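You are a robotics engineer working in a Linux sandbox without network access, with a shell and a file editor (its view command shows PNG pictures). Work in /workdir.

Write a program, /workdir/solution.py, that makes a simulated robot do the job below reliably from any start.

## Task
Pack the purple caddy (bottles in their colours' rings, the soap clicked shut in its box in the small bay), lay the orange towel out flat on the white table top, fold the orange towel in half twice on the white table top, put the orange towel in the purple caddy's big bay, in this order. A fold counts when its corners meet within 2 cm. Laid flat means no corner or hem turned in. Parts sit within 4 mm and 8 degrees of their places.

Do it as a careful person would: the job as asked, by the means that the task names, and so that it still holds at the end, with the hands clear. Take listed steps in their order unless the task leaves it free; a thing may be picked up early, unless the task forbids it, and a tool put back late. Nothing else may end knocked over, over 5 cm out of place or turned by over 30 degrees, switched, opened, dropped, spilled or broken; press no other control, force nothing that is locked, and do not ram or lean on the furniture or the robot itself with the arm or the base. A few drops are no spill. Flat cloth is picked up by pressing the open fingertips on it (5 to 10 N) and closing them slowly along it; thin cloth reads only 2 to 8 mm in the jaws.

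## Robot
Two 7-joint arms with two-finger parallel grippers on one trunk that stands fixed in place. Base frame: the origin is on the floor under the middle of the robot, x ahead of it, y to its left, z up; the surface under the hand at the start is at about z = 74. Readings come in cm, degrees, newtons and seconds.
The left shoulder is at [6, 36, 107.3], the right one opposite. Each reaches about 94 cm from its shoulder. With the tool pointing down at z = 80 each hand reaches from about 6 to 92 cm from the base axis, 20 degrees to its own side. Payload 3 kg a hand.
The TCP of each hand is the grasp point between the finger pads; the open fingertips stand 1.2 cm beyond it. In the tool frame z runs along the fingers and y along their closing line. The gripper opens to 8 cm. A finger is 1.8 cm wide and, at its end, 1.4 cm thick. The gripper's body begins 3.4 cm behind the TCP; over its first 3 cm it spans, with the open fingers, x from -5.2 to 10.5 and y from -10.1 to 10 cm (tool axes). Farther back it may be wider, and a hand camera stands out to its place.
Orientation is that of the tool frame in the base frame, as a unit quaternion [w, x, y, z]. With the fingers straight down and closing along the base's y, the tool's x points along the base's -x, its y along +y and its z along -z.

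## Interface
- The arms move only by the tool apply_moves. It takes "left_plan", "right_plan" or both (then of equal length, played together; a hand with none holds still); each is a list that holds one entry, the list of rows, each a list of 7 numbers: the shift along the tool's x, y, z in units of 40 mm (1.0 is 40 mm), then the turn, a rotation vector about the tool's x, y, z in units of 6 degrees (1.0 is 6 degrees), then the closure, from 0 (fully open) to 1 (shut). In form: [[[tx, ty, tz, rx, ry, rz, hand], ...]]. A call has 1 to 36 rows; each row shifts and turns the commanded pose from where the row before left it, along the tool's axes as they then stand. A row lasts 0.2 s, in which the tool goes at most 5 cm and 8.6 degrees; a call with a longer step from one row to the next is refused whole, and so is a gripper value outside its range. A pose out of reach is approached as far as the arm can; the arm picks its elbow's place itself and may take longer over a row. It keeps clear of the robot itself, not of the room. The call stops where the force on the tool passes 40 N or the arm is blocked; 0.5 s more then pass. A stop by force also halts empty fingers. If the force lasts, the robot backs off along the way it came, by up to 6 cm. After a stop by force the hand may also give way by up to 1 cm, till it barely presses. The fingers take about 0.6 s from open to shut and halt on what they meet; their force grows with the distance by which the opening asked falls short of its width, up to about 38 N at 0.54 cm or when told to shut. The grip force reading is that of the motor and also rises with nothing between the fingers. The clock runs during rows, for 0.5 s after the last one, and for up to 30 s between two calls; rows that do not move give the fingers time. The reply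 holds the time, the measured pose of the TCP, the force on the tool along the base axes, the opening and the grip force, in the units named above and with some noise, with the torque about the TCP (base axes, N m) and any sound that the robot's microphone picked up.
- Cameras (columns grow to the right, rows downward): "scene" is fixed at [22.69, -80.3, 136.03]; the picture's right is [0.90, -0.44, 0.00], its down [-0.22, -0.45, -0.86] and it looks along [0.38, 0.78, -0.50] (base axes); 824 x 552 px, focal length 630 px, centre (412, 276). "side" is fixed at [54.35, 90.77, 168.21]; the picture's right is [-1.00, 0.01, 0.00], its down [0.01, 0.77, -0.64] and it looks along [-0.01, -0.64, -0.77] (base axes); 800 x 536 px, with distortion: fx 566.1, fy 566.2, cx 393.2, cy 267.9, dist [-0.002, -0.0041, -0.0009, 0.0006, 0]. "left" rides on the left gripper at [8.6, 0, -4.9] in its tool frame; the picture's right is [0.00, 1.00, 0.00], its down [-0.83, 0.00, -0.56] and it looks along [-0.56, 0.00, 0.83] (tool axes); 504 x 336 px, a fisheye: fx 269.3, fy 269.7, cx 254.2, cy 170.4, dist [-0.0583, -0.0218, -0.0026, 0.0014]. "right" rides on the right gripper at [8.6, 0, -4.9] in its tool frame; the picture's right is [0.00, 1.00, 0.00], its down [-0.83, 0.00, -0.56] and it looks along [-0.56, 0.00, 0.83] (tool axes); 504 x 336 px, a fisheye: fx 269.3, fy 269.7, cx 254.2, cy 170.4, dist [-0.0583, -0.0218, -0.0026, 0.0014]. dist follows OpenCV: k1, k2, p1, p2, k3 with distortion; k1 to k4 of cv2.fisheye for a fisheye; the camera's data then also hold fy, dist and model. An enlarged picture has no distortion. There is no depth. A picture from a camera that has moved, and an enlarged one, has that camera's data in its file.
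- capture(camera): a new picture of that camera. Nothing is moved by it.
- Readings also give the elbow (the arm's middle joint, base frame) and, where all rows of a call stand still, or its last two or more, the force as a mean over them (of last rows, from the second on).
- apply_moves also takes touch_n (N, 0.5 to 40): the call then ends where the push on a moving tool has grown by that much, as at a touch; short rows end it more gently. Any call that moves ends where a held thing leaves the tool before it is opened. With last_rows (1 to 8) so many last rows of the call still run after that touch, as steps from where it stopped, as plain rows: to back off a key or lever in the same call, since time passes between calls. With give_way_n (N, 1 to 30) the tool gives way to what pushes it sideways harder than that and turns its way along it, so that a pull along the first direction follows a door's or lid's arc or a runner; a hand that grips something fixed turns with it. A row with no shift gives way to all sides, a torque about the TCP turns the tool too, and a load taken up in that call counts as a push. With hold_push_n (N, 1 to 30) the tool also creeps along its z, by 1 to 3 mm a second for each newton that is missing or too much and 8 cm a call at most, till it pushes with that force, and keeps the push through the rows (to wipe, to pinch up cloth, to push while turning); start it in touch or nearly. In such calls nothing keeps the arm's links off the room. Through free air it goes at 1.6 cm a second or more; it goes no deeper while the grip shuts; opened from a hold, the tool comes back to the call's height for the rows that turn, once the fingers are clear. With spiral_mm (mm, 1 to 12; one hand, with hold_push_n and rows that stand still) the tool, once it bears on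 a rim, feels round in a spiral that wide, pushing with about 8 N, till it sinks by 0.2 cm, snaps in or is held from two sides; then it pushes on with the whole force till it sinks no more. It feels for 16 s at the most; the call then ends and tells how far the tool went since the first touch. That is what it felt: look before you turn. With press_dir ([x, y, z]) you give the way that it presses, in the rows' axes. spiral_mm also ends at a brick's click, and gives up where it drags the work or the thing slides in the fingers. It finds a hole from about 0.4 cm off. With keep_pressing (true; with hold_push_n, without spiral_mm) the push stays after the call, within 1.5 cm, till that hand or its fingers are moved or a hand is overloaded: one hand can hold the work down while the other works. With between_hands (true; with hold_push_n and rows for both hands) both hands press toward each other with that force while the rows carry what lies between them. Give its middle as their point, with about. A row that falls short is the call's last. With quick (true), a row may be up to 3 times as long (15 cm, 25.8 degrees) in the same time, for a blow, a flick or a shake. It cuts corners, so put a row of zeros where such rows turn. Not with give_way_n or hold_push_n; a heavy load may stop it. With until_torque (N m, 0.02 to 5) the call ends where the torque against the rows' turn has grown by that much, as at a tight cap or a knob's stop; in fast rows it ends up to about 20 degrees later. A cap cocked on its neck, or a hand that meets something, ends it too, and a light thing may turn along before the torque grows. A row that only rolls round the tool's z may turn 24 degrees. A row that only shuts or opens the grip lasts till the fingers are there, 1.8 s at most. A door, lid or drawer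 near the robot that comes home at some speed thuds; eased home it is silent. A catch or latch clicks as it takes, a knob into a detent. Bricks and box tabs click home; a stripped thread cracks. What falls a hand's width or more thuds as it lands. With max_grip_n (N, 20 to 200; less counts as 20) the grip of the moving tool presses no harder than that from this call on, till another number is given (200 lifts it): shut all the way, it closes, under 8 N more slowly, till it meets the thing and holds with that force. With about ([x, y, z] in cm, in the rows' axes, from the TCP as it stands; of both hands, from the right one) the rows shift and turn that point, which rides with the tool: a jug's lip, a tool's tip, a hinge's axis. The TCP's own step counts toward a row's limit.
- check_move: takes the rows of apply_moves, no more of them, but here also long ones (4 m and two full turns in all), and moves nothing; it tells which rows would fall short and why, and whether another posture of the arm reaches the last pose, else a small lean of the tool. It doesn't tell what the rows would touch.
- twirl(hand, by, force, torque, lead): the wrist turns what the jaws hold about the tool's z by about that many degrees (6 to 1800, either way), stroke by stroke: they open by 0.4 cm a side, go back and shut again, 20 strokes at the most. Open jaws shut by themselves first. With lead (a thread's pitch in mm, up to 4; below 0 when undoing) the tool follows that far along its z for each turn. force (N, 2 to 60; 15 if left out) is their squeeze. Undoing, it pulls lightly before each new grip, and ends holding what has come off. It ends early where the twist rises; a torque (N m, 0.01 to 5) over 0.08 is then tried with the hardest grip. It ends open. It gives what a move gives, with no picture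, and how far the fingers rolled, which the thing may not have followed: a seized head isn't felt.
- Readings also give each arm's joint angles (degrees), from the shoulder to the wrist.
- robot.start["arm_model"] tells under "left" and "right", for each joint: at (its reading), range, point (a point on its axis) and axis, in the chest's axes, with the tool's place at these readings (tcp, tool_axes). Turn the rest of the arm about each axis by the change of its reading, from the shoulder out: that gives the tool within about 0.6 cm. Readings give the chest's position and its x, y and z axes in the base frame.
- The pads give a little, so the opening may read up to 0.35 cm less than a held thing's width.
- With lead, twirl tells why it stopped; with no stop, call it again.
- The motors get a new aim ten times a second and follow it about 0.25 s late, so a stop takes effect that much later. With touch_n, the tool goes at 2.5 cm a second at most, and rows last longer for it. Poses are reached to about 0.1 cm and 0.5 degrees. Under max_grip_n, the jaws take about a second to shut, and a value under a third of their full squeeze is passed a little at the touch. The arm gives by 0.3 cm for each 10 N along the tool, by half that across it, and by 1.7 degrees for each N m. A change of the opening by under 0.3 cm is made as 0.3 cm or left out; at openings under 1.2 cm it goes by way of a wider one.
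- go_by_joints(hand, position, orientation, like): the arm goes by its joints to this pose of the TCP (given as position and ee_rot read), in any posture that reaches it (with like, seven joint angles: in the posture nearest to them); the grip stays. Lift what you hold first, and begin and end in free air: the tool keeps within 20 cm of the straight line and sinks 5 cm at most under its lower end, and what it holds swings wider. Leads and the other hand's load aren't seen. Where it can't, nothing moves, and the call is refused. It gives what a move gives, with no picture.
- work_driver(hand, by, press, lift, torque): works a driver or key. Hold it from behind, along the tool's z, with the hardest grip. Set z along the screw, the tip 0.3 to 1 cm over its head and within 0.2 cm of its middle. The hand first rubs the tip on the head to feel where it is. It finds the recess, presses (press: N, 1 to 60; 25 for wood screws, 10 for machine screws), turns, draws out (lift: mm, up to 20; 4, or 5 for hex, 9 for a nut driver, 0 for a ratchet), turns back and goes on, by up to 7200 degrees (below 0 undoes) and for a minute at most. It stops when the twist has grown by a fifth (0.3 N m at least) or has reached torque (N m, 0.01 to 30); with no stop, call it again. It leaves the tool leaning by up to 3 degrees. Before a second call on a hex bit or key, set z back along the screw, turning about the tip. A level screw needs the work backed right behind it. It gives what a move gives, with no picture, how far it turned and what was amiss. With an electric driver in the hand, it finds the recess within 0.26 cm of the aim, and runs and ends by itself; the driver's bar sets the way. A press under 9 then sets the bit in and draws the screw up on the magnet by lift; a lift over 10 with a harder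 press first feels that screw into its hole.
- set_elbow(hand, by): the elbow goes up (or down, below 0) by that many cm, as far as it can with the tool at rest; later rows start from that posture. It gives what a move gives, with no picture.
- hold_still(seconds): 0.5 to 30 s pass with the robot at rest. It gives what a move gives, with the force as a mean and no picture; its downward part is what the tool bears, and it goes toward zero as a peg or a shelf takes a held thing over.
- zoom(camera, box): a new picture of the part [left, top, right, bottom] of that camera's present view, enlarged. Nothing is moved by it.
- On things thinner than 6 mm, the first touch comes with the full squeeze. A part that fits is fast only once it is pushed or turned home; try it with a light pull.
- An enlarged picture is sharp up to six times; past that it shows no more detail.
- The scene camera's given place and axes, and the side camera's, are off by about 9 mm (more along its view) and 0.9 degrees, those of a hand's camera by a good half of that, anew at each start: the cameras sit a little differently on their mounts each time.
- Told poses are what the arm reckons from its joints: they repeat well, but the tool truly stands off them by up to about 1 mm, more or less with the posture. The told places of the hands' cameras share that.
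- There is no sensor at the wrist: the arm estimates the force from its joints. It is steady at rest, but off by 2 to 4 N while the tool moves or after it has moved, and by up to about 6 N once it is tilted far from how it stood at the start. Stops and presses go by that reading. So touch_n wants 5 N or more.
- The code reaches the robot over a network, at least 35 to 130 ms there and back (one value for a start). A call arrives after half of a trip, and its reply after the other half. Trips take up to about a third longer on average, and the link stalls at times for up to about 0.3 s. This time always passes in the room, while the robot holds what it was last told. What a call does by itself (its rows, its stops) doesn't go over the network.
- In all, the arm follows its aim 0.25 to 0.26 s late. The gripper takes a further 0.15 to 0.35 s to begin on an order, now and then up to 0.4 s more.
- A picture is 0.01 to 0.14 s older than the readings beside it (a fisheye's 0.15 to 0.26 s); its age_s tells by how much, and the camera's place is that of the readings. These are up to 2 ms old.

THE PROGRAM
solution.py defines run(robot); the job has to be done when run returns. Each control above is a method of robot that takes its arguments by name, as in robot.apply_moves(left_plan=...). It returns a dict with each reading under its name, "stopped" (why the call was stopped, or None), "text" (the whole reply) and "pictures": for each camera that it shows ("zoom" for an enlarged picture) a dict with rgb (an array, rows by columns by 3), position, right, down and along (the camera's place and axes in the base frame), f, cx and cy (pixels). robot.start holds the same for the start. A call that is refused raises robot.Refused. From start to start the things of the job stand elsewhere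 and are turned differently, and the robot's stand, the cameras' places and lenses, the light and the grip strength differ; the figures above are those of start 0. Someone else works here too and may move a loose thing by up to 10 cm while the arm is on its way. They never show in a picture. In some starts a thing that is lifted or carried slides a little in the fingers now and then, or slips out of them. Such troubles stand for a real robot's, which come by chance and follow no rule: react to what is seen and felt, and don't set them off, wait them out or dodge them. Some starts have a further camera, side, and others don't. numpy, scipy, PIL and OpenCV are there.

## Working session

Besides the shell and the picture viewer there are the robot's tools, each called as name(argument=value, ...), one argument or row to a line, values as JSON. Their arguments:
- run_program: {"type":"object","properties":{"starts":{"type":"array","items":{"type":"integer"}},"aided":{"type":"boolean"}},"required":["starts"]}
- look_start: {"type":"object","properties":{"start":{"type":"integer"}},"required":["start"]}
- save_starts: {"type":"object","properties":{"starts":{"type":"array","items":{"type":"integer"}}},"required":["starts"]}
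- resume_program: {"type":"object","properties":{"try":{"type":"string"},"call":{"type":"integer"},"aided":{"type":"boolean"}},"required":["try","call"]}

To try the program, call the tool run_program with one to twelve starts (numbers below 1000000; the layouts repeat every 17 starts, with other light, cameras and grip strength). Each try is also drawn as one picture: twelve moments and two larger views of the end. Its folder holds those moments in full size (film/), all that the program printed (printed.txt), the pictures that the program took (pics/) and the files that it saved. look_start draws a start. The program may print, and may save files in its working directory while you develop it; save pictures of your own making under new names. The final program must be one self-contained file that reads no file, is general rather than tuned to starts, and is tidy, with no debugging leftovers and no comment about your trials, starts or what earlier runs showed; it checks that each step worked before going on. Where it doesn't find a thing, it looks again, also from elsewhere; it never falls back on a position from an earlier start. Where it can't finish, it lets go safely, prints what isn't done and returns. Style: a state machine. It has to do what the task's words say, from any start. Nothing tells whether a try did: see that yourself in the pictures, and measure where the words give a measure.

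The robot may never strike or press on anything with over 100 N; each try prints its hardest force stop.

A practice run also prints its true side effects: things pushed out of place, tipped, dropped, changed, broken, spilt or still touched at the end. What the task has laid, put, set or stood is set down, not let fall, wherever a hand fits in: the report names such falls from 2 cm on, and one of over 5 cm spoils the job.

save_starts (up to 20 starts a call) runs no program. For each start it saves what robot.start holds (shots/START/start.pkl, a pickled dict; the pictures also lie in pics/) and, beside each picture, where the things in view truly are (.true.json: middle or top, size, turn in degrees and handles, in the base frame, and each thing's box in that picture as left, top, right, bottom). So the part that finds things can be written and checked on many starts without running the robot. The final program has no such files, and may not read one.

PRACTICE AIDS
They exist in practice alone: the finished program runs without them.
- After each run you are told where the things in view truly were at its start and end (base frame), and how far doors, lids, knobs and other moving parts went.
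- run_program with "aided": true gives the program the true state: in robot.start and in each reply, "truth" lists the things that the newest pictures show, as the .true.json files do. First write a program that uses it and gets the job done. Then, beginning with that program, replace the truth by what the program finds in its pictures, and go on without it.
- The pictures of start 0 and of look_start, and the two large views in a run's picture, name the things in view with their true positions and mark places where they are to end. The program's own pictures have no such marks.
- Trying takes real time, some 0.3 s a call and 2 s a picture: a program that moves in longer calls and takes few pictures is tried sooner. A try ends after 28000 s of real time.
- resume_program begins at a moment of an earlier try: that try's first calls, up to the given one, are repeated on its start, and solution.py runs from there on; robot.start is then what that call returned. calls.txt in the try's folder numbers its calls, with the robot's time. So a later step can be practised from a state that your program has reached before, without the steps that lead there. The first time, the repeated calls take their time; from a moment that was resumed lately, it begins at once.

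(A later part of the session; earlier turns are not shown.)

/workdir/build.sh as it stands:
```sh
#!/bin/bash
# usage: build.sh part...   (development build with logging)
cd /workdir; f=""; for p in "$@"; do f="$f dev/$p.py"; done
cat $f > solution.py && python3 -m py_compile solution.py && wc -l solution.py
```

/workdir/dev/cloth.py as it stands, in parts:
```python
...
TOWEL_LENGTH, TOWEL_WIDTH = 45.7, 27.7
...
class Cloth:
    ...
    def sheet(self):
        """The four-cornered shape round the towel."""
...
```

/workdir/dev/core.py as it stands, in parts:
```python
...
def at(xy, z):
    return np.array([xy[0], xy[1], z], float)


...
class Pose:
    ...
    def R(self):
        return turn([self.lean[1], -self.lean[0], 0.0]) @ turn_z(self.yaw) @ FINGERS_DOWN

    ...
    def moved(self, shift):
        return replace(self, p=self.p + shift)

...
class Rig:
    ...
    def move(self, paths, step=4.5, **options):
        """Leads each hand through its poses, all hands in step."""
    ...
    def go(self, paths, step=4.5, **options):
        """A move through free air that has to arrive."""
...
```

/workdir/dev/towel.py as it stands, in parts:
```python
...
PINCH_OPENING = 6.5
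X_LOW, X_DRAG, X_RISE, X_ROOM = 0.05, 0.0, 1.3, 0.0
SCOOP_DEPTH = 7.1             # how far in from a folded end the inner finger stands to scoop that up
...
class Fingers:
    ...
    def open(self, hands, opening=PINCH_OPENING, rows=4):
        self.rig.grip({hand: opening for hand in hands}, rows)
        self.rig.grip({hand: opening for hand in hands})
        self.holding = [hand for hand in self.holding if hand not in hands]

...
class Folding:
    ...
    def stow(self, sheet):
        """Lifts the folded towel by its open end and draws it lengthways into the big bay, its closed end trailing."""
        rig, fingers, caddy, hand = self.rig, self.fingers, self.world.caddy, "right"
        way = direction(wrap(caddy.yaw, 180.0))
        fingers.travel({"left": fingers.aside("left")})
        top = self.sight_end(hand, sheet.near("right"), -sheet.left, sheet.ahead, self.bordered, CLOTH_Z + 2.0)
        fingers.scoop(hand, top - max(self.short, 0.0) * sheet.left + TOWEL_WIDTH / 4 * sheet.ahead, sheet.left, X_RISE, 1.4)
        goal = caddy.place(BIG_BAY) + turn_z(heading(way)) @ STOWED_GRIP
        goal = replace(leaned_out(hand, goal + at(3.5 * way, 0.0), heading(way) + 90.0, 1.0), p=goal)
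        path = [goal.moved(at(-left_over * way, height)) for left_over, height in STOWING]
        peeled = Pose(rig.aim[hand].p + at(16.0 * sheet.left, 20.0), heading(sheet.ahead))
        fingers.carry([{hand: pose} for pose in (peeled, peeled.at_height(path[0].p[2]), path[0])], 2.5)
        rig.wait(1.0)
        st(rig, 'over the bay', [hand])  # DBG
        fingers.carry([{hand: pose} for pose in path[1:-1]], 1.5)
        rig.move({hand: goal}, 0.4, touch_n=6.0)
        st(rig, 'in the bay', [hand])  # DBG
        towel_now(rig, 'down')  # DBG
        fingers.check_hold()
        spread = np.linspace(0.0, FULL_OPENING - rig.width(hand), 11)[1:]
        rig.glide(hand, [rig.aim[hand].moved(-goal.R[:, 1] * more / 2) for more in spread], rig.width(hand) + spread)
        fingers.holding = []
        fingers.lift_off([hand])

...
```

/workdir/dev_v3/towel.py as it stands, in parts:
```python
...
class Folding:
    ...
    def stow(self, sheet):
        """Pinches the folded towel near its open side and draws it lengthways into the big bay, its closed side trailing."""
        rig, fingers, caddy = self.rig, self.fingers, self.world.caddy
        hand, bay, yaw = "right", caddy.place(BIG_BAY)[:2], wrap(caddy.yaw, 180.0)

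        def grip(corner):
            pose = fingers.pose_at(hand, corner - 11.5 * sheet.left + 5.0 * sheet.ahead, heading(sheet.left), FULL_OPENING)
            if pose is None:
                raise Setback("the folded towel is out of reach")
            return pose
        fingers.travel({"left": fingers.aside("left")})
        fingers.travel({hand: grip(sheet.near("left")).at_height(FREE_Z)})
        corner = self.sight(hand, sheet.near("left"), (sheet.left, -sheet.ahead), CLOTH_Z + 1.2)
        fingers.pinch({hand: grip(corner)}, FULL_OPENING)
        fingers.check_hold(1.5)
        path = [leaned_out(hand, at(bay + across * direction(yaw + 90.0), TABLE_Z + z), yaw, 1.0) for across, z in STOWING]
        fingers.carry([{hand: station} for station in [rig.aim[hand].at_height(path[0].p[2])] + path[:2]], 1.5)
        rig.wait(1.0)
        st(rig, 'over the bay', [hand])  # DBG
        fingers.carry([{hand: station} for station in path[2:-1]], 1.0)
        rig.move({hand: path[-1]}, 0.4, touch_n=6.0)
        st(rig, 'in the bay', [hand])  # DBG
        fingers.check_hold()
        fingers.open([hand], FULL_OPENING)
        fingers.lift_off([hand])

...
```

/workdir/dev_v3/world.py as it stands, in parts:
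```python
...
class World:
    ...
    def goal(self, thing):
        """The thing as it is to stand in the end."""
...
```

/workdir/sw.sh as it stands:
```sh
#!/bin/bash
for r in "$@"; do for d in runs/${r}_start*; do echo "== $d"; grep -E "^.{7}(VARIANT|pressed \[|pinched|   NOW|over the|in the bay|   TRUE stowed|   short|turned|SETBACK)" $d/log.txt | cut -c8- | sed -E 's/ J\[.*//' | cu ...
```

View /tmp/m.png

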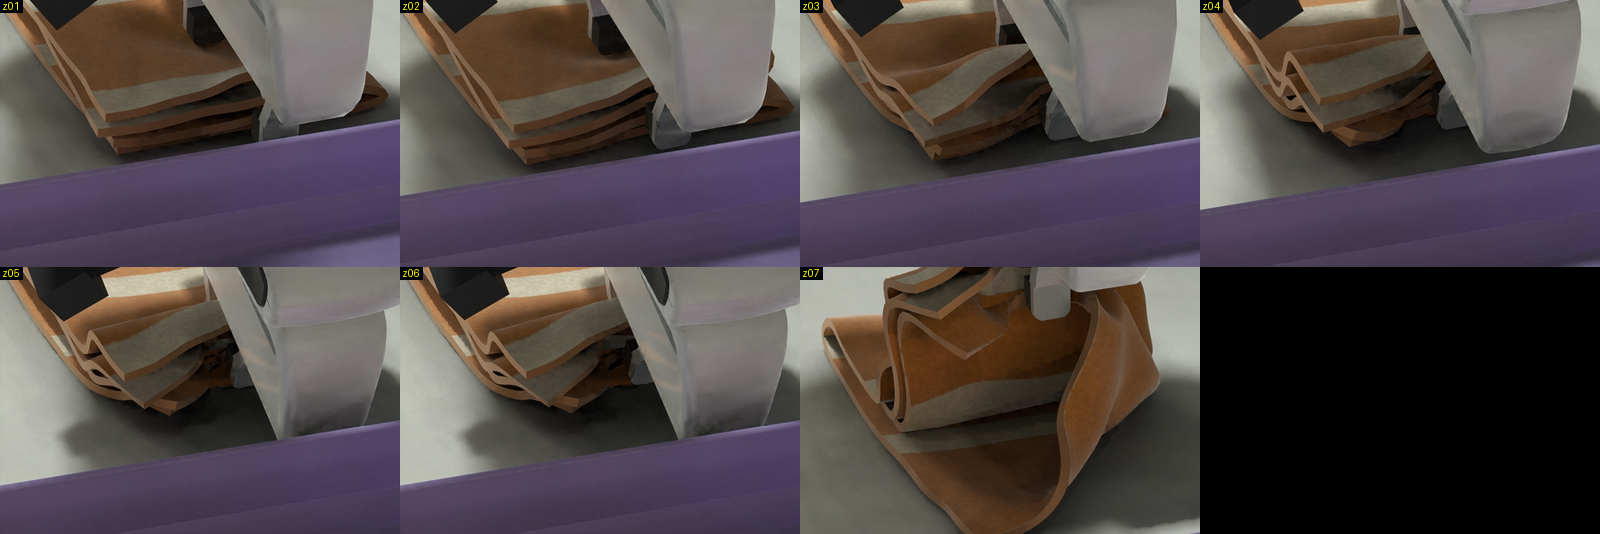

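```bash
cd /workdir; grep -h -E "^.{7}(cycle|   seen)" runs/07[7-9]_start10/log.txt | cut -c8-200 | head -30; echo '[{"D":7.4,"low":-0.1},{"D":7.4,"low":-0.1,"b":4.6},{"D":9.6,"rise":0.5,"low":0.6,"w1":1.8}]' > variants.json
```

```text
cycle start [[-0.3, -0.4, 0.6], [0.1, -1.2, 1.1], [0.6, 0.0, 1.7]]
   seen - true [-0.16, 0.23, 1.05, -0.13]
cycle {chunk:2,see:1,peek:1} 1.52 [[0.2, -1.0, 0.6], [0.8, -2.0, 0.9], [0.2, -0.1, 1.7]] 77.5
   seen - true [-0.41, 0.61, 1.68, -0.28]
cycle {see:0} 1.52 [[0.5, -1.6, 0.3], [1.1, -1.8, -0.1], [0.7, -2.3, 3.0]] 78.5
cycle start [[-0.3, -0.4, 0.6], [0.1, -1.2, 1.1], [0.6, 0.0, 1.7]]
   seen - true [-0.35, -0.03, -0.4, -0.95]
cycle {edge:side,b:5.5,d:[6,3.5],L:20,see:1,away:5} 1.72 [[-4.1, -0.4, 0.3], [-3.9, -1.0, 0.7], [-4.0, 0.3, 2.2]] 78.4 0.25
cycle start [[-0.3, -0.4, 0.6], [0.1, -1.2, 1.1], [0.6, 0.0, 1.7]]
   seen - true [-0.35, -0.04, -0.4, -0.95]
cycle {edge:side,b:3,d:[8.5,3.5],L:22,see:1,away:5} 1.36 [[-0.5, -0.3, 0.5], [-0.3, -0.6, 1.0], [-0.4, 0.6, 2.4]] 77.9 0.25
   seen - true [-1.17, -0.7, -0.93, -0.71]
cycle {edge:side,b:3,d:[8.5,3.5],L:22} 1.52 [[-0.4, -1.2, 0.9], [-0.2, -1.7, 1.4], [0.2, -0.7, 2.9]] 79.8 0.24
```

resume_program(
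  try="091_start10",
  call=343,
  aided=true,
)

```text
start 10: the program ran to its end; ended at 716 s after 13 calls; force stops 0; side effects: bc towel is still touched; picture: runs/096_start10/film.png
truly, at the start (base frame, cm): soap box middle [36.3, 16.4, 75.8], turned 89.0 degrees; soap bar middle [48.9, 10.4, 75.7], turned -120.0 degrees; shampoo bottle middle [27.6, 19.6, 79.5], turned 165.0 degrees; rinse bottle middle [61.0, 9.2, 79.5], turned -73.0 degrees; soap box lid middle [33.1, 4.7, 75.3], turned -167.0 degrees; orange towel middle [50.8, -20.5, 76.6], its own corners [[43.9, -11.3, 74.8], [51.8, -19.5, 74.3], [60.9, -31.7, 74.3], [45.8, -13.0, 78.8]], 22% lying open; white table top top [58.5, -17.5, 74.0], turned -90.0 degrees; purple caddy's big bay top [51.4, -50.0, 74.5], turned -90.0 degrees; bath caddy middle [48.0, -50.0, 76.9], turned -90.0 degrees; floor fan vanes middle [58.8, 51.9, 99.0], turned to 0.0 degrees (shut 0.0, open 180.0)
truly, at the end (base frame, cm): soap box middle [31.6, -43.8, 76.3], turned -90.0 degrees; shampoo bottle middle [31.7, -51.7, 80.0], turned 156.0 degrees; rinse bottle middle [31.5, -58.2, 80.0], turned -152.0 degrees; soap box lid middle [31.6, -43.8, 78.9], turned 90.0 degrees; orange towel middle [53.8, -4.6, 92.0], its own corners [[47.7, -9.0, 97.7], [47.7, -7.9, 100.4], [48.4, -7.9, 96.9], [48.5, -9.3, 97.0]], 7% lying open; white table top top [58.5, -17.5, 74.0], turned -90.0 degrees; purple caddy's big bay top [51.4, -50.0, 74.5], turned -90.0 degrees; floor fan vanes middle [58.8, 51.9, 99.0], turned to 0.0 degrees (shut 0.0, open 180.0)
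truly, parts that move: floor fan vanes turns from 0 (shut) to 180 (open) degrees: 0 at the start, 0 to 0 on the way, 0 at the end
```

resume_program(
  try="091_start10",
  call=343,
  aided=true,
)

```text
start 10: the program ran to its end; ended at 717 s after 13 calls; force stops 0; side effects: bc towel is still touched; picture: runs/097_start10/film.png
truly, at the start (base frame, cm): soap box middle [36.3, 16.4, 75.8], turned 89.0 degrees; soap bar middle [48.9, 10.4, 75.7], turned -120.0 degrees; shampoo bottle middle [27.6, 19.6, 79.5], turned 165.0 degrees; rinse bottle middle [61.0, 9.2, 79.5], turned -73.0 degrees; soap box lid middle [33.1, 4.7, 75.3], turned -167.0 degrees; orange towel middle [50.8, -20.5, 76.6], its own corners [[43.9, -11.3, 74.8], [51.8, -19.5, 74.3], [60.9, -31.7, 74.3], [45.8, -13.0, 78.8]], 22% lying open; white table top top [58.5, -17.5, 74.0], turned -90.0 degrees; purple caddy's big bay top [51.4, -50.0, 74.5], turned -90.0 degrees; bath caddy middle [48.0, -50.0, 76.9], turned -90.0 degrees; floor fan vanes middle [58.8, 51.9, 99.0], turned to 0.0 degrees (shut 0.0, open 180.0)
truly, at the end (base frame, cm): soap box middle [31.6, -43.8, 76.3], turned -90.0 degrees; shampoo bottle middle [31.7, -51.7, 80.0], turned 156.0 degrees; rinse bottle middle [31.5, -58.2, 80.0], turned -152.0 degrees; soap box lid middle [31.6, -43.8, 78.9], turned 90.0 degrees; orange towel middle [52.9, -4.8, 92.0], its own corners [[46.8, -7.4, 98.2], [46.5, -5.7, 101.5], [47.7, -6.3, 96.9], [47.4, -7.2, 97.3]], 8% lying open; white table top top [58.5, -17.5, 74.0], turned -90.0 degrees; purple caddy's big bay top [51.4, -50.0, 74.5], turned -90.0 degrees; floor fan vanes middle [58.8, 51.9, 99.0], turned to 0.0 degrees (shut 0.0,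 open 180.0)
truly, parts that move: floor fan vanes turns from 0 (shut) to 180 (open) degrees: 0 at the start, 0 to 0 on the way, 0 at the end
```

resume_program(
  try="091_start10",
  call=343,
  aided=true,
)

```text
start 10: the program ran to its end; ended at 717 s after 13 calls; force stops 0; side effects: bc towel is still touched; picture: runs/098_start10/film.png
truly, at the start (base frame, cm): soap box middle [36.3, 16.4, 75.8], turned 89.0 degrees; soap bar middle [48.9, 10.4, 75.7], turned -120.0 degrees; shampoo bottle middle [27.6, 19.6, 79.5], turned 165.0 degrees; rinse bottle middle [61.0, 9.2, 79.5], turned -73.0 degrees; soap box lid middle [33.1, 4.7, 75.3], turned -167.0 degrees; orange towel middle [50.8, -20.5, 76.6], its own corners [[43.9, -11.3, 74.8], [51.8, -19.5, 74.3], [60.9, -31.7, 74.3], [45.8, -13.0, 78.8]], 22% lying open; white table top top [58.5, -17.5, 74.0], turned -90.0 degrees; purple caddy's big bay top [51.4, -50.0, 74.5], turned -90.0 degrees; bath caddy middle [48.0, -50.0, 76.9], turned -90.0 degrees; floor fan vanes middle [58.8, 51.9, 99.0], turned to 0.0 degrees (shut 0.0, open 180.0)
truly, at the end (base frame, cm): soap box middle [31.6, -43.8, 76.3], turned -90.0 degrees; shampoo bottle middle [31.7, -51.7, 80.0], turned 156.0 degrees; rinse bottle middle [31.5, -58.2, 80.0], turned -152.0 degrees; soap box lid middle [31.6, -43.8, 78.9], turned 90.0 degrees; orange towel middle [53.2, -2.6, 92.8], its own corners [[46.6, -6.1, 93.9], [47.2, -6.6, 95.8], [47.4, -5.4, 92.3], [47.3, -6.0, 92.9]], 9% lying open; white table top top [58.5, -17.5, 74.0], turned -90.0 degrees; purple caddy's big bay top [51.4, -50.0, 74.5], turned -90.0 degrees; floor fan vanes middle [58.8, 51.9, 99.0], turned to 0.0 degrees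 (shut 0.0, open 180.0)
truly, parts that move: floor fan vanes turns from 0 (shut) to 180 (open) degrees: 0 at the start, 0 to 0 on the way, 0 at the end
```

```bash
cd /workdir; grep -h -E "^.{7}(cycle \{|pressed|pinched)" runs/09[6-8]_start10/log.txt | cut -c8-200 | sed -E 's/ J\[.*//'
```

```text
pressed [ 705.1 r [55.09, -24.22, 76.22] F[-2.1, -0.1, 9.5] w7.96
pinched 710.5 r [54.94, -21.24, 76.15] F[0.2, -0.9, 5.1] w1.52
cycle {D:7.4,low:-0.1} 1.52 1.44 [[-5.82, -2.54, -1.09], [-5.72, -4.04, -0.99], [-6.52, -3.74, -0.29], [-6.52, -2.64, 2.41]]
pressed [ 705.1 r [52.83, -24.32, 76.24] F[-0.9, -0.1, 9.7] w7.96
pinched 711.1 r [52.68, -21.37, 76.03] F[-0.3, -0.3, 3.5] w1.56
cycle {D:7.4,low:-0.1,b:4.6} 1.56 1.52 [[-4.22, -0.94, -1.09], [-4.52, -1.84, -0.69], [-5.12, -2.04, 0.21], [-5.42, -0.34, 3.51]]
pressed [ 705.3 r [55.02, -22.02, 76.57] F[-3.6, 0.2, 11.6] w7.96
pinched 710.9 r [55.0, -19.05, 76.63] F[2.5, -1.7, 8.8] w1.48
cycle {D:9.6,rise:0.5,low:0.6,w1:1.8} 1.48 1.44 [[-6.72, -2.4, -5.84], [-6.82, -3.0, -5.24], [-7.52, -3.1, -4.24], [-6.92, -3.6, -2.34]]
```

```bash
cd /workdir; cat > variants.json <<'E'
[{"folds":2,"set":{"X_LOW":-0.05,"SCOOP_DEPTH":8.15}}, {"folds":2,"set":{"X_LOW":0.3,"X_RISE":0.8,"SCOOP_DEPTH":8.95}}, {"folds":2,"set":{"X_LOW":0.6,"X_RISE":0.5,"SCOOP_DEPTH":10.15}}]
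E
./build.sh core view things plan world hands survey packing cloth towel dbg job x_setup x_run3
```

```text
2523 solution.py
```

resume_program(
  try="091_start10",
  call=343,
  aided=true,
)

```text
start 10: the program ran to its end; ended at 755 s after 29 calls; force stops 0; side effects: none; picture: runs/099_start10/film.png
truly, at the start (base frame, cm): soap box middle [36.3, 16.4, 75.8], turned 89.0 degrees; soap bar middle [48.9, 10.4, 75.7], turned -120.0 degrees; shampoo bottle middle [27.6, 19.6, 79.5], turned 165.0 degrees; rinse bottle middle [61.0, 9.2, 79.5], turned -73.0 degrees; soap box lid middle [33.1, 4.7, 75.3], turned -167.0 degrees; orange towel middle [50.8, -20.5, 76.6], its own corners [[43.9, -11.3, 74.8], [51.8, -19.5, 74.3], [60.9, -31.7, 74.3], [45.8, -13.0, 78.8]], 22% lying open; white table top top [58.5, -17.5, 74.0], turned -90.0 degrees; purple caddy's big bay top [51.4, -50.0, 74.5], turned -90.0 degrees; bath caddy middle [48.0, -50.0, 76.9], turned -90.0 degrees; floor fan vanes middle [58.8, 51.9, 99.0], turned to 0.0 degrees (shut 0.0, open 180.0)
truly, at the end (base frame, cm): soap box middle [31.6, -43.8, 76.3], turned -90.0 degrees; shampoo bottle middle [31.7, -51.7, 80.0], turned 156.0 degrees; rinse bottle middle [31.5, -58.2, 80.0], turned -152.0 degrees; soap box lid middle [31.6, -43.8, 78.9], turned 90.0 degrees; orange towel middle [53.9, -49.1, 75.9], its own corners [[64.7, -55.1, 76.4], [64.2, -55.5, 77.4], [63.0, -54.3, 74.8], [64.8, -54.3, 75.2]], 25% lying open; white table top top [58.5, -17.5, 74.0], turned -90.0 degrees; purple caddy's big bay top [51.4, -50.0, 74.5], turned -90.0 degrees; floor fan vanes middle [58.8, 51.9, 99.0], turned to 0.0 degrees (shut 0.0, open 180.0); bath caddy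 middle [48.0, -50.0, 76.9], turned -90.0 degrees
truly, parts that move: floor fan vanes turns from 0 (shut) to 180 (open) degrees: 0 at the start, 0 to 0 on the way, 0 at the end
The job is done.
```

resume_program(
  try="091_start10",
  call=343,
  aided=true,
)

```text
start 10: the program ran to its end; ended at 754 s after 29 calls; force stops 0; side effects: none; picture: runs/100_start10/film.png
truly, at the start (base frame, cm): soap box middle [36.3, 16.4, 75.8], turned 89.0 degrees; soap bar middle [48.9, 10.4, 75.7], turned -120.0 degrees; shampoo bottle middle [27.6, 19.6, 79.5], turned 165.0 degrees; rinse bottle middle [61.0, 9.2, 79.5], turned -73.0 degrees; soap box lid middle [33.1, 4.7, 75.3], turned -167.0 degrees; orange towel middle [50.8, -20.5, 76.6], its own corners [[43.9, -11.3, 74.8], [51.8, -19.5, 74.3], [60.9, -31.7, 74.3], [45.8, -13.0, 78.8]], 22% lying open; white table top top [58.5, -17.5, 74.0], turned -90.0 degrees; purple caddy's big bay top [51.4, -50.0, 74.5], turned -90.0 degrees; bath caddy middle [48.0, -50.0, 76.9], turned -90.0 degrees; floor fan vanes middle [58.8, 51.9, 99.0], turned to 0.0 degrees (shut 0.0, open 180.0)
truly, at the end (base frame, cm): soap box middle [31.6, -43.8, 76.3], turned -90.0 degrees; shampoo bottle middle [31.7, -51.7, 80.0], turned 156.0 degrees; rinse bottle middle [31.5, -58.2, 80.0], turned -152.0 degrees; soap box lid middle [31.6, -43.8, 78.9], turned 90.0 degrees; orange towel middle [53.0, -48.6, 75.9], its own corners [[64.0, -55.4, 74.8], [63.8, -55.4, 75.5], [57.5, -53.5, 74.8], [59.5, -54.1, 74.8]], 24% lying open; white table top top [58.5, -17.5, 74.0], turned -90.0 degrees; purple caddy's big bay top [51.4, -50.0, 74.5], turned -90.0 degrees; floor fan vanes middle [58.8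, 51.9, 99.0], turned to 0.0 degrees (shut 0.0, open 180.0); bath caddy middle [48.0, -50.0, 76.9], turned -90.0 degrees
truly, parts that move: floor fan vanes turns from 0 (shut) to 180 (open) degrees: 0 at the start, 0 to 0 on the way, 0 at the end
The job is done.
```

resume_program(
  try="091_start10",
  call=343,
  aided=true,
)

```text
start 10: the program ran to its end; ended at 755 s after 29 calls; force stops 0; side effects: none; picture: runs/101_start10/film.png
truly, at the start (base frame, cm): soap box middle [36.3, 16.4, 75.8], turned 89.0 degrees; soap bar middle [48.9, 10.4, 75.7], turned -120.0 degrees; shampoo bottle middle [27.6, 19.6, 79.5], turned 165.0 degrees; rinse bottle middle [61.0, 9.2, 79.5], turned -73.0 degrees; soap box lid middle [33.1, 4.7, 75.3], turned -167.0 degrees; orange towel middle [50.8, -20.5, 76.6], its own corners [[43.9, -11.3, 74.8], [51.8, -19.5, 74.3], [60.9, -31.7, 74.3], [45.8, -13.0, 78.8]], 22% lying open; white table top top [58.5, -17.5, 74.0], turned -90.0 degrees; purple caddy's big bay top [51.4, -50.0, 74.5], turned -90.0 degrees; bath caddy middle [48.0, -50.0, 76.9], turned -90.0 degrees; floor fan vanes middle [58.8, 51.9, 99.0], turned to 0.0 degrees (shut 0.0, open 180.0)
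truly, at the end (base frame, cm): soap box middle [31.6, -43.8, 76.3], turned -90.0 degrees; shampoo bottle middle [31.7, -51.7, 80.0], turned 156.0 degrees; rinse bottle middle [31.5, -58.2, 80.0], turned -152.0 degrees; soap box lid middle [31.6, -43.8, 78.9], turned 90.0 degrees; orange towel middle [54.7, -49.0, 76.1], its own corners [[65.2, -55.3, 74.8], [65.2, -55.2, 75.5], [56.5, -54.5, 74.8], [59.3, -53.4, 74.7]], 24% lying open; white table top top [58.5, -17.5, 74.0], turned -90.0 degrees; purple caddy's big bay top [51.4, -50.0, 74.5], turned -90.0 degrees; floor fan vanes middle [58.8, 51.9, 99.0], turned to 0.0 degrees (shut 0.0, open 180.0); bath caddy middle [48.0, -50.0, 76.9], turned -90.0 degrees
truly, parts that move: floor fan vanes turns from 0 (shut) to 180 (open) degrees: 0 at the start, 0 to 0 on the way, 0 at the end
The job is done.
```

```bash
cd /workdir; ./sw.sh 099 100 101 | grep -v -E "over the|NOW"; python3 - <<'E'
import cv2,glob,numpy as np
ims=[]
for r in ('099','100','101'):
    f=sorted(glob.glob(f'runs/{r}_start10/pics/*right.png'))[-1]
    ims.append(cv2.resize(cv2.imread(f)[60:280,100:400],(600,440)))
cv2.imwrite('/tmp/m.png',np.hstack(ims))
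E
```

```text
== runs/099_start10
VARIANT {'folds': 2, 'set': {'X_LOW': -0.05, 'SCOOP_DEPTH': 8.15}}
pressed [ 54.03619872 -24.22558166  75.88527733] 714.0 r [54.06, -24.16, 76.29] F[-0.3, 0.0, 9.0] w7.96
pinched 720.2 r [53.97, -21.25, 76.12] F[-0.3, -1.1, 3.5] w1.52
in the bay 737.2 r [57.88, -48.92, 77.69] F[1.9, 1.2, 3.6] w1.44
   TRUE stowed [[64.7, -55.1, 76.4], [64.2, -55.5, 77.4], [63.0, -54.3, 74.8], [64.8, -54.3, 75.2]] 0.25 78.6
== runs/100_start10
VARIANT {'folds': 2, 'set': {'X_LOW': 0.3, 'X_RISE': 0.8, 'SCOOP_DEPTH': 8.95}}
pressed [ 54.01846237 -23.38586392  75.95522071] 713.5 r [54.08, -23.37, 76.49] F[-2.3, -1.2, 13.5] w7.96
pinched 719.4 r [54.26, -20.47, 76.73] F[-0.3, -4.3, 15.2] w1.48
in the bay 736.3 r [57.62, -48.92, 78.23] F[0.3, 1.0, 1.9] w1.29
   TRUE stowed [[64.0, -55.4, 74.8], [63.8, -55.4, 75.5], [57.5, -53.5, 74.8], [59.5, -54.1, 74.8]] 0.24 79.1
== runs/101_start10
VARIANT {'folds': 2, 'set': {'X_LOW': 0.6, 'X_RISE': 0.5, 'SCOOP_DEPTH': 10.15}}
pressed [ 53.99668026 -22.15660175  76.08553524] 713.8 r [54.04, -22.17, 76.55] F[-0.1, -2.2, 9.8] w7.96
pinched 720.0 r [54.07, -19.1, 76.64] F[0.3, -1.6, 8.9] w1.48
in the bay 737.5 r [57.84, -49.06, 77.97] F[1.5, 0.4, 4.2] w1.44
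   TRUE stowed [[65.2, -55.3, 74.8], [65.2, -55.2, 75.5], [56.5, -54.5, 74.8], [59.3, -53.4, 74.7]] 0.24 78.9
```

View /tmp/m.png

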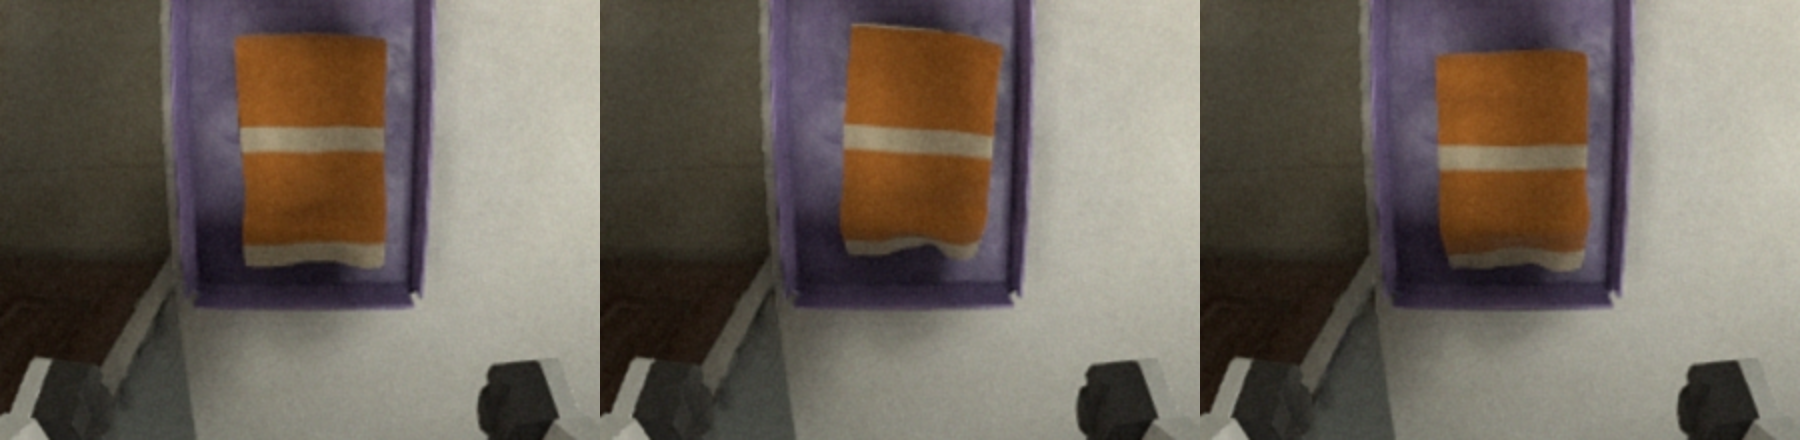

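```bash
cd /workdir; python3 - <<'E'
def sub(path, old, new, count=1):
    s=open(path).read()
    assert s.count(old)>=1, (path, old[:60])
    open(path,'w').write(s.replace(old,new,count))
sub('dev/towel.py','''        rig.move({hand: goal}, 0.4, touch_n=6.0)
''','''        rig.move({hand: path[-1]}, 0.4, touch_n=6.0)
        if X_SLIDE: rig.go({hand: rig.aim[hand].moved(at(X_SLIDE * way, X_UP))}, 0.6)
''')
sub('dev/towel.py','''X_LOW, X_DRAG''','''X_SLIDE, X_UP, X_B, X_ALONG = 0.0, 0.0, 6.9, 0.5
X_LOW, X_DRAG''')
sub('dev/towel.py','''sheet.left + TOWEL_WIDTH / 4 * sheet.ahead, sheet.left''','''sheet.left + X_B * sheet.ahead, sheet.left''')
sub('dev/towel.py','''-goal.R[:, 1] * more / 2''','''-goal.R[:, 1] * more * X_ALONG''')
E
cat > variants.json <<'E'
[{"folds":2,"set":{"X_LOW":0.4,"X_RISE":0.9,"SCOOP_DEPTH":8.95,"X_SLIDE":4,"STOWING":[[20,28],[20,20],[18,18.5],[2,4.5],[4,0]]}},
 {"folds":2,"set":{"X_LOW":0.7,"X_RISE":0.5,"SCOOP_DEPTH":10.15,"X_SLIDE":4,"STOWING":[[20,28],[20,20],[18,18.5],[2,4.5],[4,0]]}},
 {"folds":2,"set":{"X_LOW":0.4,"X_RISE":0.9,"SCOOP_DEPTH":8.95,"X_B":3.5}}]
E
./build.sh core view things plan world hands survey packing cloth towel dbg job x_setup x_run3
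cat > bay.py <<'E'
import cv2,glob,sys,numpy as np
ims=[]
for r in sys.argv[1:]:
  for d in sorted(glob.glob(f'runs/{r}_start*')):
    f=sorted(glob.glob(f'{d}/pics/*right.png'))[-1]
    i=cv2.resize(cv2.imread(f)[40:260,150:370],(300,300)); cv2.putText(i,d[5:],(3,14),0,0.5,(0,0,255),2); ims.append(i)
while len(ims)>6 and len(ims)%6: ims.append(ims[0]*0)
cv2.imwrite('/tmp/m.png',np.vstack([np.hstack(ims[k:k+6]) for k in range(0,len(ims),6)]))
E
```

```text
2525 solution.py
```

resume_program(
  try="091_start10",
  call=343,
  aided=true,
)

```text
start 10: the program ran to its end; ended at 756 s after 30 calls; force stops 0; side effects: none; picture: runs/102_start10/film.png
truly, at the start (base frame, cm): soap box middle [36.3, 16.4, 75.8], turned 89.0 degrees; soap bar middle [48.9, 10.4, 75.7], turned -120.0 degrees; shampoo bottle middle [27.6, 19.6, 79.5], turned 165.0 degrees; rinse bottle middle [61.0, 9.2, 79.5], turned -73.0 degrees; soap box lid middle [33.1, 4.7, 75.3], turned -167.0 degrees; orange towel middle [50.8, -20.5, 76.6], its own corners [[43.9, -11.3, 74.8], [51.8, -19.5, 74.3], [60.9, -31.7, 74.3], [45.8, -13.0, 78.8]], 22% lying open; white table top top [58.5, -17.5, 74.0], turned -90.0 degrees; purple caddy's big bay top [51.4, -50.0, 74.5], turned -90.0 degrees; bath caddy middle [48.0, -50.0, 76.9], turned -90.0 degrees; floor fan vanes middle [58.8, 51.9, 99.0], turned to 0.0 degrees (shut 0.0, open 180.0)
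truly, at the end (base frame, cm): soap box middle [31.6, -43.8, 76.3], turned -90.0 degrees; shampoo bottle middle [31.7, -51.7, 80.0], turned 156.0 degrees; rinse bottle middle [31.5, -58.2, 80.0], turned -152.0 degrees; soap box lid middle [31.6, -43.8, 78.9], turned 90.0 degrees; orange towel middle [54.2, -48.4, 76.2], its own corners [[63.2, -55.2, 75.1], [63.0, -55.1, 76.3], [62.9, -52.6, 74.8], [63.8, -53.4, 75.0]], 23% lying open; white table top top [58.5, -17.5, 74.0], turned -90.0 degrees; purple caddy's big bay top [51.4, -50.0, 74.5], turned -90.0 degrees; floor fan vanes middle [58.8, 51.9, 99.0], turned to 0.0 degrees (shut 0.0, open 180.0); bath caddy middle [48.1, -50.0, 76.9], turned -90.0 degrees
truly, parts that move: floor fan vanes turns from 0 (shut) to 180 (open) degrees: 0 at the start, 0 to 0 on the way, 0 at the end
The job is done.
```

resume_program(
  try="091_start10",
  call=343,
  aided=true,
)

```text
start 10: the program ran to its end; ended at 756 s after 30 calls; force stops 0; side effects: none; picture: runs/103_start10/film.png
truly, at the start (base frame, cm): soap box middle [36.3, 16.4, 75.8], turned 89.0 degrees; soap bar middle [48.9, 10.4, 75.7], turned -120.0 degrees; shampoo bottle middle [27.6, 19.6, 79.5], turned 165.0 degrees; rinse bottle middle [61.0, 9.2, 79.5], turned -73.0 degrees; soap box lid middle [33.1, 4.7, 75.3], turned -167.0 degrees; orange towel middle [50.8, -20.5, 76.6], its own corners [[43.9, -11.3, 74.8], [51.8, -19.5, 74.3], [60.9, -31.7, 74.3], [45.8, -13.0, 78.8]], 22% lying open; white table top top [58.5, -17.5, 74.0], turned -90.0 degrees; purple caddy's big bay top [51.4, -50.0, 74.5], turned -90.0 degrees; bath caddy middle [48.0, -50.0, 76.9], turned -90.0 degrees; floor fan vanes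 middle [58.8, 51.9, 99.0], turned to 0.0 degrees (shut 0.0, open 180.0)
truly, at the end (base frame, cm): soap box middle [31.6, -43.8, 76.3], turned -90.0 degrees; shampoo bottle middle [31.7, -51.7, 80.0], turned 156.0 degrees; rinse bottle middle [31.5, -58.2, 80.0], turned -152.0 degrees; soap box lid middle [31.6, -43.8, 78.9], turned 90.0 degrees; orange towel middle [56.1, -49.2, 75.9], its own corners [[66.8, -55.4, 75.6], [66.6, -54.9, 76.3], [63.0, -55.3, 74.8], [67.1, -54.6, 75.1]], 26% lying open; white table top top [58.5, -17.5, 74.0], turned -90.0 degrees; purple caddy's big bay top [51.4, -50.0, 74.5], turned -90.0 degrees; floor fan vanes middle [58.8, 51.9, 99.0], turned to 0.0 degrees (shut 0.0, open 180.0); bath caddy middle [48.0, -50.0, 76.9], turned -90.0 degrees
truly, parts that move: floor fan vanes turns from 0 (shut) to 180 (open) degrees: 0 at the start, 0 to 0 on the way, 0 at the end
The job is done.
```

resume_program(
  try="091_start10",
  call=343,
  aided=true,
)

```text
start 10: the program ran to its end; ended at 753 s after 29 calls; force stops 0; side effects: none; picture: runs/104_start10/film.png
truly, at the start (base frame, cm): soap box middle [36.3, 16.4, 75.8], turned 89.0 degrees; soap bar middle [48.9, 10.4, 75.7], turned -120.0 degrees; shampoo bottle middle [27.6, 19.6, 79.5], turned 165.0 degrees; rinse bottle middle [61.0, 9.2, 79.5], turned -73.0 degrees; soap box lid middle [33.1, 4.7, 75.3], turned -167.0 degrees; orange towel middle [50.8, -20.5, 76.6], its own corners [[43.9, -11.3, 74.8], [51.8, -19.5, 74.3], [60.9, -31.7, 74.3], [45.8, -13.0, 78.8]], 22% lying open; white table top top [58.5, -17.5, 74.0], turned -90.0 degrees; purple caddy's big bay top [51.4, -50.0, 74.5], turned -90.0 degrees; bath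 caddy middle [48.0, -50.0, 76.9], turned -90.0 degrees; floor fan vanes middle [58.8, 51.9, 99.0], turned to 0.0 degrees (shut 0.0, open 180.0)
truly, at the end (base frame, cm): soap box middle [31.6, -43.8, 76.3], turned -90.0 degrees; shampoo bottle middle [31.7, -51.7, 80.0], turned 156.0 degrees; rinse bottle middle [31.5, -58.2, 80.0], turned -152.0 degrees; soap box lid middle [31.6, -43.8, 78.9], turned 90.0 degrees; orange towel middle [51.1, -46.7, 76.4], its own corners [[57.7, -52.7, 74.8], [63.6, -51.3, 75.0], [45.1, -52.8, 74.9], [55.4, -52.3, 74.8]], 24% lying open; white table top top [58.5, -17.5, 74.0], turned -90.0 degrees; purple caddy's big bay top [51.4, -50.0, 74.5], turned -90.0 degrees; floor fan vanes middle [58.8, 51.9, 99.0], turned to 0.0 degrees (shut 0.0, open 180.0); bath caddy middle [48.0, -50.0, 76.9], turned -90.0 degrees
truly, parts that move: floor fan vanes turns from 0 (shut) to 180 (open) degrees: 0 at the start, 0 to 0 on the way, 0 at the end
The job is done.
```

```bash
cd /workdir; ./sw.sh 102 103 104 | grep -v -E "over the|VARIANT|pressed"; python3 bay.py 102 103 104
```

```text
== runs/102_start10
pinched 719.5 r [54.16, -20.52, 76.83] F[0.5, -3.3, 15.3] w1.48
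   NOW scooped [[48.1, -24.2, 75.4], [48.8, -24.2, 76.0], [48.5, -22.7, 74.4], [48.5, -23.9, 74.8]] 78.9
in the bay 738.7 r [58.45, -48.98, 78.75] F[0.3, 0.0, 0.8] w1.13
   NOW down [[62.1, -54.7, 75.2], [61.7, -54.5, 76.2], [62.0, -52.1, 74.8], [62.7, -52.9, 75.2]] 80.8
   TRUE stowed [[63.2, -55.2, 75.1], [63.0, -55.1, 76.3], [62.9, -52.6, 74.8], [63.8, -53.4, 75.0]] 0.23 79.7
== runs/103_start10
pinched 719.3 r [54.07, -19.1, 76.65] F[0.8, -0.3, 8.6] w1.48
   NOW scooped [[48.2, -24.1, 75.6], [49.3, -23.5, 76.1], [48.7, -23.3, 74.4], [48.7, -23.8, 75.0]] 79.1
in the bay 738.9 r [58.3, -48.99, 78.43] F[-0.1, -0.3, -0.2] w1.44
   NOW down [[62.6, -55.4, 75.5], [62.0, -54.6, 76.6], [59.3, -55.4, 74.8], [63.0, -54.6, 75.0]] 80.7
   TRUE stowed [[66.8, -55.4, 75.6], [66.6, -54.9, 76.3], [63.0, -55.3, 74.8], [67.1, -54.6, 75.1]] 0.26 78.4
== runs/104_start10
pinched 719.0 r [50.79, -20.64, 76.82] F[1.5, -3.5, 14.2] w1.56
   NOW scooped [[47.3, -23.1, 75.0], [48.7, -22.8, 75.1], [48.2, -22.4, 74.1], [47.9, -22.8, 74.4]] 78.8
in the bay 736.2 r [57.8, -48.96, 77.76] F[-0.4, 1.1, 4.1] w1.21
   NOW down [[57.7, -52.6, 74.8], [59.8, -51.0, 75.7], [44.9, -52.8, 74.8], [55.4, -52.0, 74.8]] 79.5
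   TRUE stowed [[57.7, -52.7, 74.8], [63.6, -51.3, 75.0], [45.1, -52.8, 74.9], [55.4, -52.3, 74.8]] 0.24 79.0
```

View /tmp/m.png

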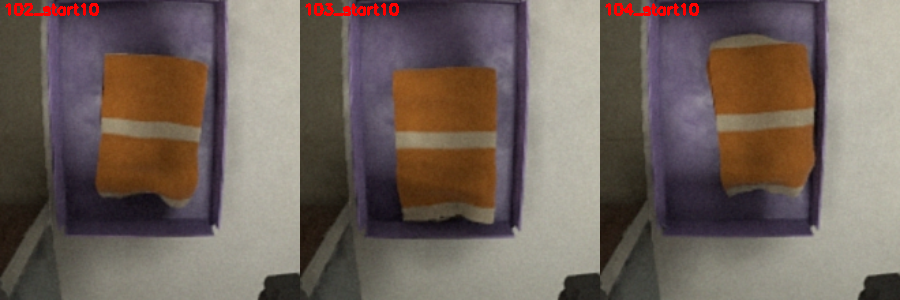

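```bash
cd /workdir; cat > variants.json <<'E'
[{"folds":2,"set":{"X_LOW":-0.05,"SCOOP_DEPTH":7.7}}, {"folds":2,"set":{"X_LOW":-0.05,"SCOOP_DEPTH":8.55}}, {"folds":2,"set":{"X_LOW":-0.05,"SCOOP_DEPTH":9.0}}]
E
```

```text
(no output)
```

resume_program(
  try="091_start10",
  call=343,
  aided=true,
)

```text
start 10: the program ran to its end; ended at 754 s after 29 calls; force stops 0; side effects: none; picture: runs/105_start10/film.png
truly, at the start (base frame, cm): soap box middle [36.3, 16.4, 75.8], turned 89.0 degrees; soap bar middle [48.9, 10.4, 75.7], turned -120.0 degrees; shampoo bottle middle [27.6, 19.6, 79.5], turned 165.0 degrees; rinse bottle middle [61.0, 9.2, 79.5], turned -73.0 degrees; soap box lid middle [33.1, 4.7, 75.3], turned -167.0 degrees; orange towel middle [50.8, -20.5, 76.6], its own corners [[43.9, -11.3, 74.8], [51.8, -19.5, 74.3], [60.9, -31.7, 74.3], [45.8, -13.0, 78.8]], 22% lying open; white table top top [58.5, -17.5, 74.0], turned -90.0 degrees; purple caddy's big bay top [51.4, -50.0, 74.5], turned -90.0 degrees; bath caddy middle [48.0, -50.0, 76.9], turned -90.0 degrees; floor fan vanes middle [58.8, 51.9, 99.0], turned to 0.0 degrees (shut 0.0, open 180.0)
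truly, at the end (base frame, cm): soap box middle [31.6, -43.8, 76.3], turned -90.0 degrees; shampoo bottle middle [31.7, -51.7, 80.0], turned 156.0 degrees; rinse bottle middle [31.5, -58.2, 80.0], turned -152.0 degrees; soap box lid middle [31.6, -43.8, 78.9], turned 90.0 degrees; orange towel middle [53.9, -49.3, 75.8], its own corners [[64.7, -55.4, 76.2], [64.3, -55.0, 77.2], [64.9, -54.5, 74.8], [64.8, -54.9, 75.6]], 26% lying open; white table top top [58.5, -17.5, 74.0], turned -90.0 degrees; purple caddy's big bay top [51.4, -50.0, 74.5], turned -90.0 degrees; floor fan vanes middle [58.8, 51.9, 99.0], turned to 0.0 degrees (shut 0.0, open 180.0); bath caddy middle [48.0, -50.0, 76.9], turned -90.0 degrees
truly, parts that move: floor fan vanes turns from 0 (shut) to 180 (open) degrees: 0 at the start, 0 to 0 on the way, 0 at the end
The job is done.
```

resume_program(
  try="091_start10",
  call=343,
  aided=true,
)

```text
start 10: the program ran to its end; ended at 749 s after 29 calls; force stops 0; side effects: none; picture: runs/106_start10/film.png
truly, at the start (base frame, cm): soap box middle [36.3, 16.4, 75.8], turned 89.0 degrees; soap bar middle [48.9, 10.4, 75.7], turned -120.0 degrees; shampoo bottle middle [27.6, 19.6, 79.5], turned 165.0 degrees; rinse bottle middle [61.0, 9.2, 79.5], turned -73.0 degrees; soap box lid middle [33.1, 4.7, 75.3], turned -167.0 degrees; orange towel middle [50.8, -20.5, 76.6], its own corners [[43.9, -11.3, 74.8], [51.8, -19.5, 74.3], [60.9, -31.7, 74.3], [45.8, -13.0, 78.8]], 22% lying open; white table top top [58.5, -17.5, 74.0], turned -90.0 degrees; purple caddy's big bay top [51.4, -50.0, 74.5], turned -90.0 degrees; bath caddy middle [48.0, -50.0, 76.9], turned -90.0 degrees; floor fan vanes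 middle [58.8, 51.9, 99.0], turned to 0.0 degrees (shut 0.0, open 180.0)
truly, at the end (base frame, cm): soap box middle [31.6, -43.8, 76.3], turned -90.0 degrees; shampoo bottle middle [31.7, -51.7, 80.0], turned 156.0 degrees; rinse bottle middle [31.5, -58.2, 80.0], turned -152.0 degrees; soap box lid middle [31.6, -43.8, 78.9], turned 90.0 degrees; orange towel middle [56.2, -23.8, 76.8], its own corners [[66.0, -27.2, 74.5], [65.9, -28.2, 75.3], [63.0, -27.7, 74.3], [65.9, -26.3, 74.3]], 19% lying open; white table top top [58.5, -17.5, 74.0], turned -90.0 degrees; purple caddy's big bay top [51.4, -50.0, 74.5], turned -90.0 degrees; floor fan vanes middle [58.8, 51.9, 99.0], turned to 0.0 degrees (shut 0.0, open 180.0); bath caddy middle [48.0, -50.0, 76.9], turned -90.0 degrees
truly, parts that move: floor fan vanes turns from 0 (shut) to 180 (open) degrees: 0 at the start, 0 to 0 on the way, 0 at the end
STOW: the jaws read 2.0 cm, not 1.4, round the towel's end
Not done: putting it in the big bay.
```

resume_program(
  try="091_start10",
  call=343,
  aided=true,
)

```text
start 10: the program ran to its end; ended at 754 s after 30 calls; force stops 0; side effects: none; picture: runs/107_start10/film.png
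truly, at the start (base frame, cm): soap box middle [36.3, 16.4, 75.8], turned 89.0 degrees; soap bar middle [48.9, 10.4, 75.7], turned -120.0 degrees; shampoo bottle middle [27.6, 19.6, 79.5], turned 165.0 degrees; rinse bottle middle [61.0, 9.2, 79.5], turned -73.0 degrees; soap box lid middle [33.1, 4.7, 75.3], turned -167.0 degrees; orange towel middle [50.8, -20.5, 76.6], its own corners [[43.9, -11.3, 74.8], [51.8, -19.5, 74.3], [60.9, -31.7, 74.3], [45.8, -13.0, 78.8]], 22% lying open; white table top top [58.5, -17.5, 74.0], turned -90.0 degrees; purple caddy's big bay top [51.4, -50.0, 74.5], turned -90.0 degrees; bath caddy middle [48.0, -50.0, 76.9], turned -90.0 degrees; floor fan vanes middle [58.8, 51.9, 99.0], turned to 0.0 degrees (shut 0.0, open 180.0)
truly, at the end (base frame, cm): soap box middle [31.6, -43.8, 76.3], turned -90.0 degrees; shampoo bottle middle [31.7, -51.7, 80.0], turned 156.0 degrees; rinse bottle middle [31.5, -58.2, 80.0], turned -152.0 degrees; soap box lid middle [31.6, -43.8, 78.9], turned 90.0 degrees; orange towel middle [52.7, -49.0, 76.0], its own corners [[64.1, -55.3, 74.8], [64.0, -55.3, 76.0], [56.0, -54.3, 74.8], [60.1, -52.3, 74.7]], 25% lying open; white table top top [58.5, -17.5, 74.0], turned -90.0 degrees; purple caddy's big bay top [51.4, -50.0, 74.5], turned -90.0 degrees; floor fan vanes middle [58.8, 51.9, 99.0], turned to 0.0 degrees (shut 0.0, open 180.0); bath caddy middle [48.0, -50.0, 76.9], turned -90.0 degrees
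truly, parts that move: floor fan vanes turns from 0 (shut) to 180 (open) degrees: 0 at the start, 0 to 0 on the way, 0 at the end
The job is done.
```

```bash
cd /workdir; ./sw.sh 105 106 107 | grep -v -E "over the|VARIANT"
```

```text
== runs/105_start10
pressed [ 54.02070545 -24.67750156  75.88527733] 713.9 r [54.07, -24.67, 76.01] F[1.1, -0.5, 2.5] w7.96
pinched 719.4 r [54.11, -21.65, 76.3] F[1.0, 0.4, 8.0] w1.36
   NOW scooped [[48.2, -23.7, 76.5], [48.1, -23.5, 79.3], [49.4, -23.9, 74.4], [49.2, -24.2, 75.0]] 80.1
in the bay 736.6 r [57.8, -48.93, 78.0] F[1.1, 1.9, 2.4] w1.21
   NOW down [[59.1, -55.0, 78.6], [58.3, -55.0, 81.0], [60.1, -54.2, 76.6], [60.0, -54.3, 77.3]] 82.1
   TRUE stowed [[64.7, -55.4, 76.2], [64.3, -55.0, 77.2], [64.9, -54.5, 74.8], [64.8, -54.9, 75.6]] 0.26 78.1
== runs/106_start10
pressed [ 54.00275746 -23.82619878  75.88527733] 713.7 r [54.04, -23.82, 76.35] F[-0.3, -0.9, 10.5] w7.96
pinched 718.2 r [54.04, -21.04, 76.51] F[1.2, -2.4, 10.9] w1.99
   NOW scooped [[48.1, -24.1, 74.9], [48.6, -24.3, 75.7], [48.9, -22.6, 74.3], [48.6, -23.3, 74.7]] 78.9
SETBACK Setback("the jaws read 2.0 cm, not 1.4, round the towel's end") 718.2 l [31.95, 41.98, 108.01] F[0.1, 1.0, 1.6] w8.0
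== runs/107_start10
pressed [ 53.99325477 -23.37629913  75.88527733] 713.7 r [54.01, -23.33, 76.6] F[-2.4, -2.0, 18.8] w7.96
pinched 719.4 r [54.37, -20.84, 76.57] F[1.8, -8.5, 29.3] w1.68
   NOW scooped [[49.5, -25.6, 75.8], [50.7, -25.3, 76.4], [48.9, -23.4, 74.3], [49.2, -24.1, 75.2]] 78.8
in the bay 737.1 r [57.52, -48.83, 78.21] F[0.1, 1.9, 3.8] w1.25
   NOW down [[62.1, -54.1, 74.8], [62.1, -53.6, 75.9], [56.8, -54.0, 74.8], [60.0, -51.9, 74.7]] 79.9
   TRUE stowed [[64.1, -55.3, 74.8], [64.0, -55.3, 76.0], [56.0, -54.3, 74.8], [60.1, -52.3, 74.7]] 0.25 78.4
```

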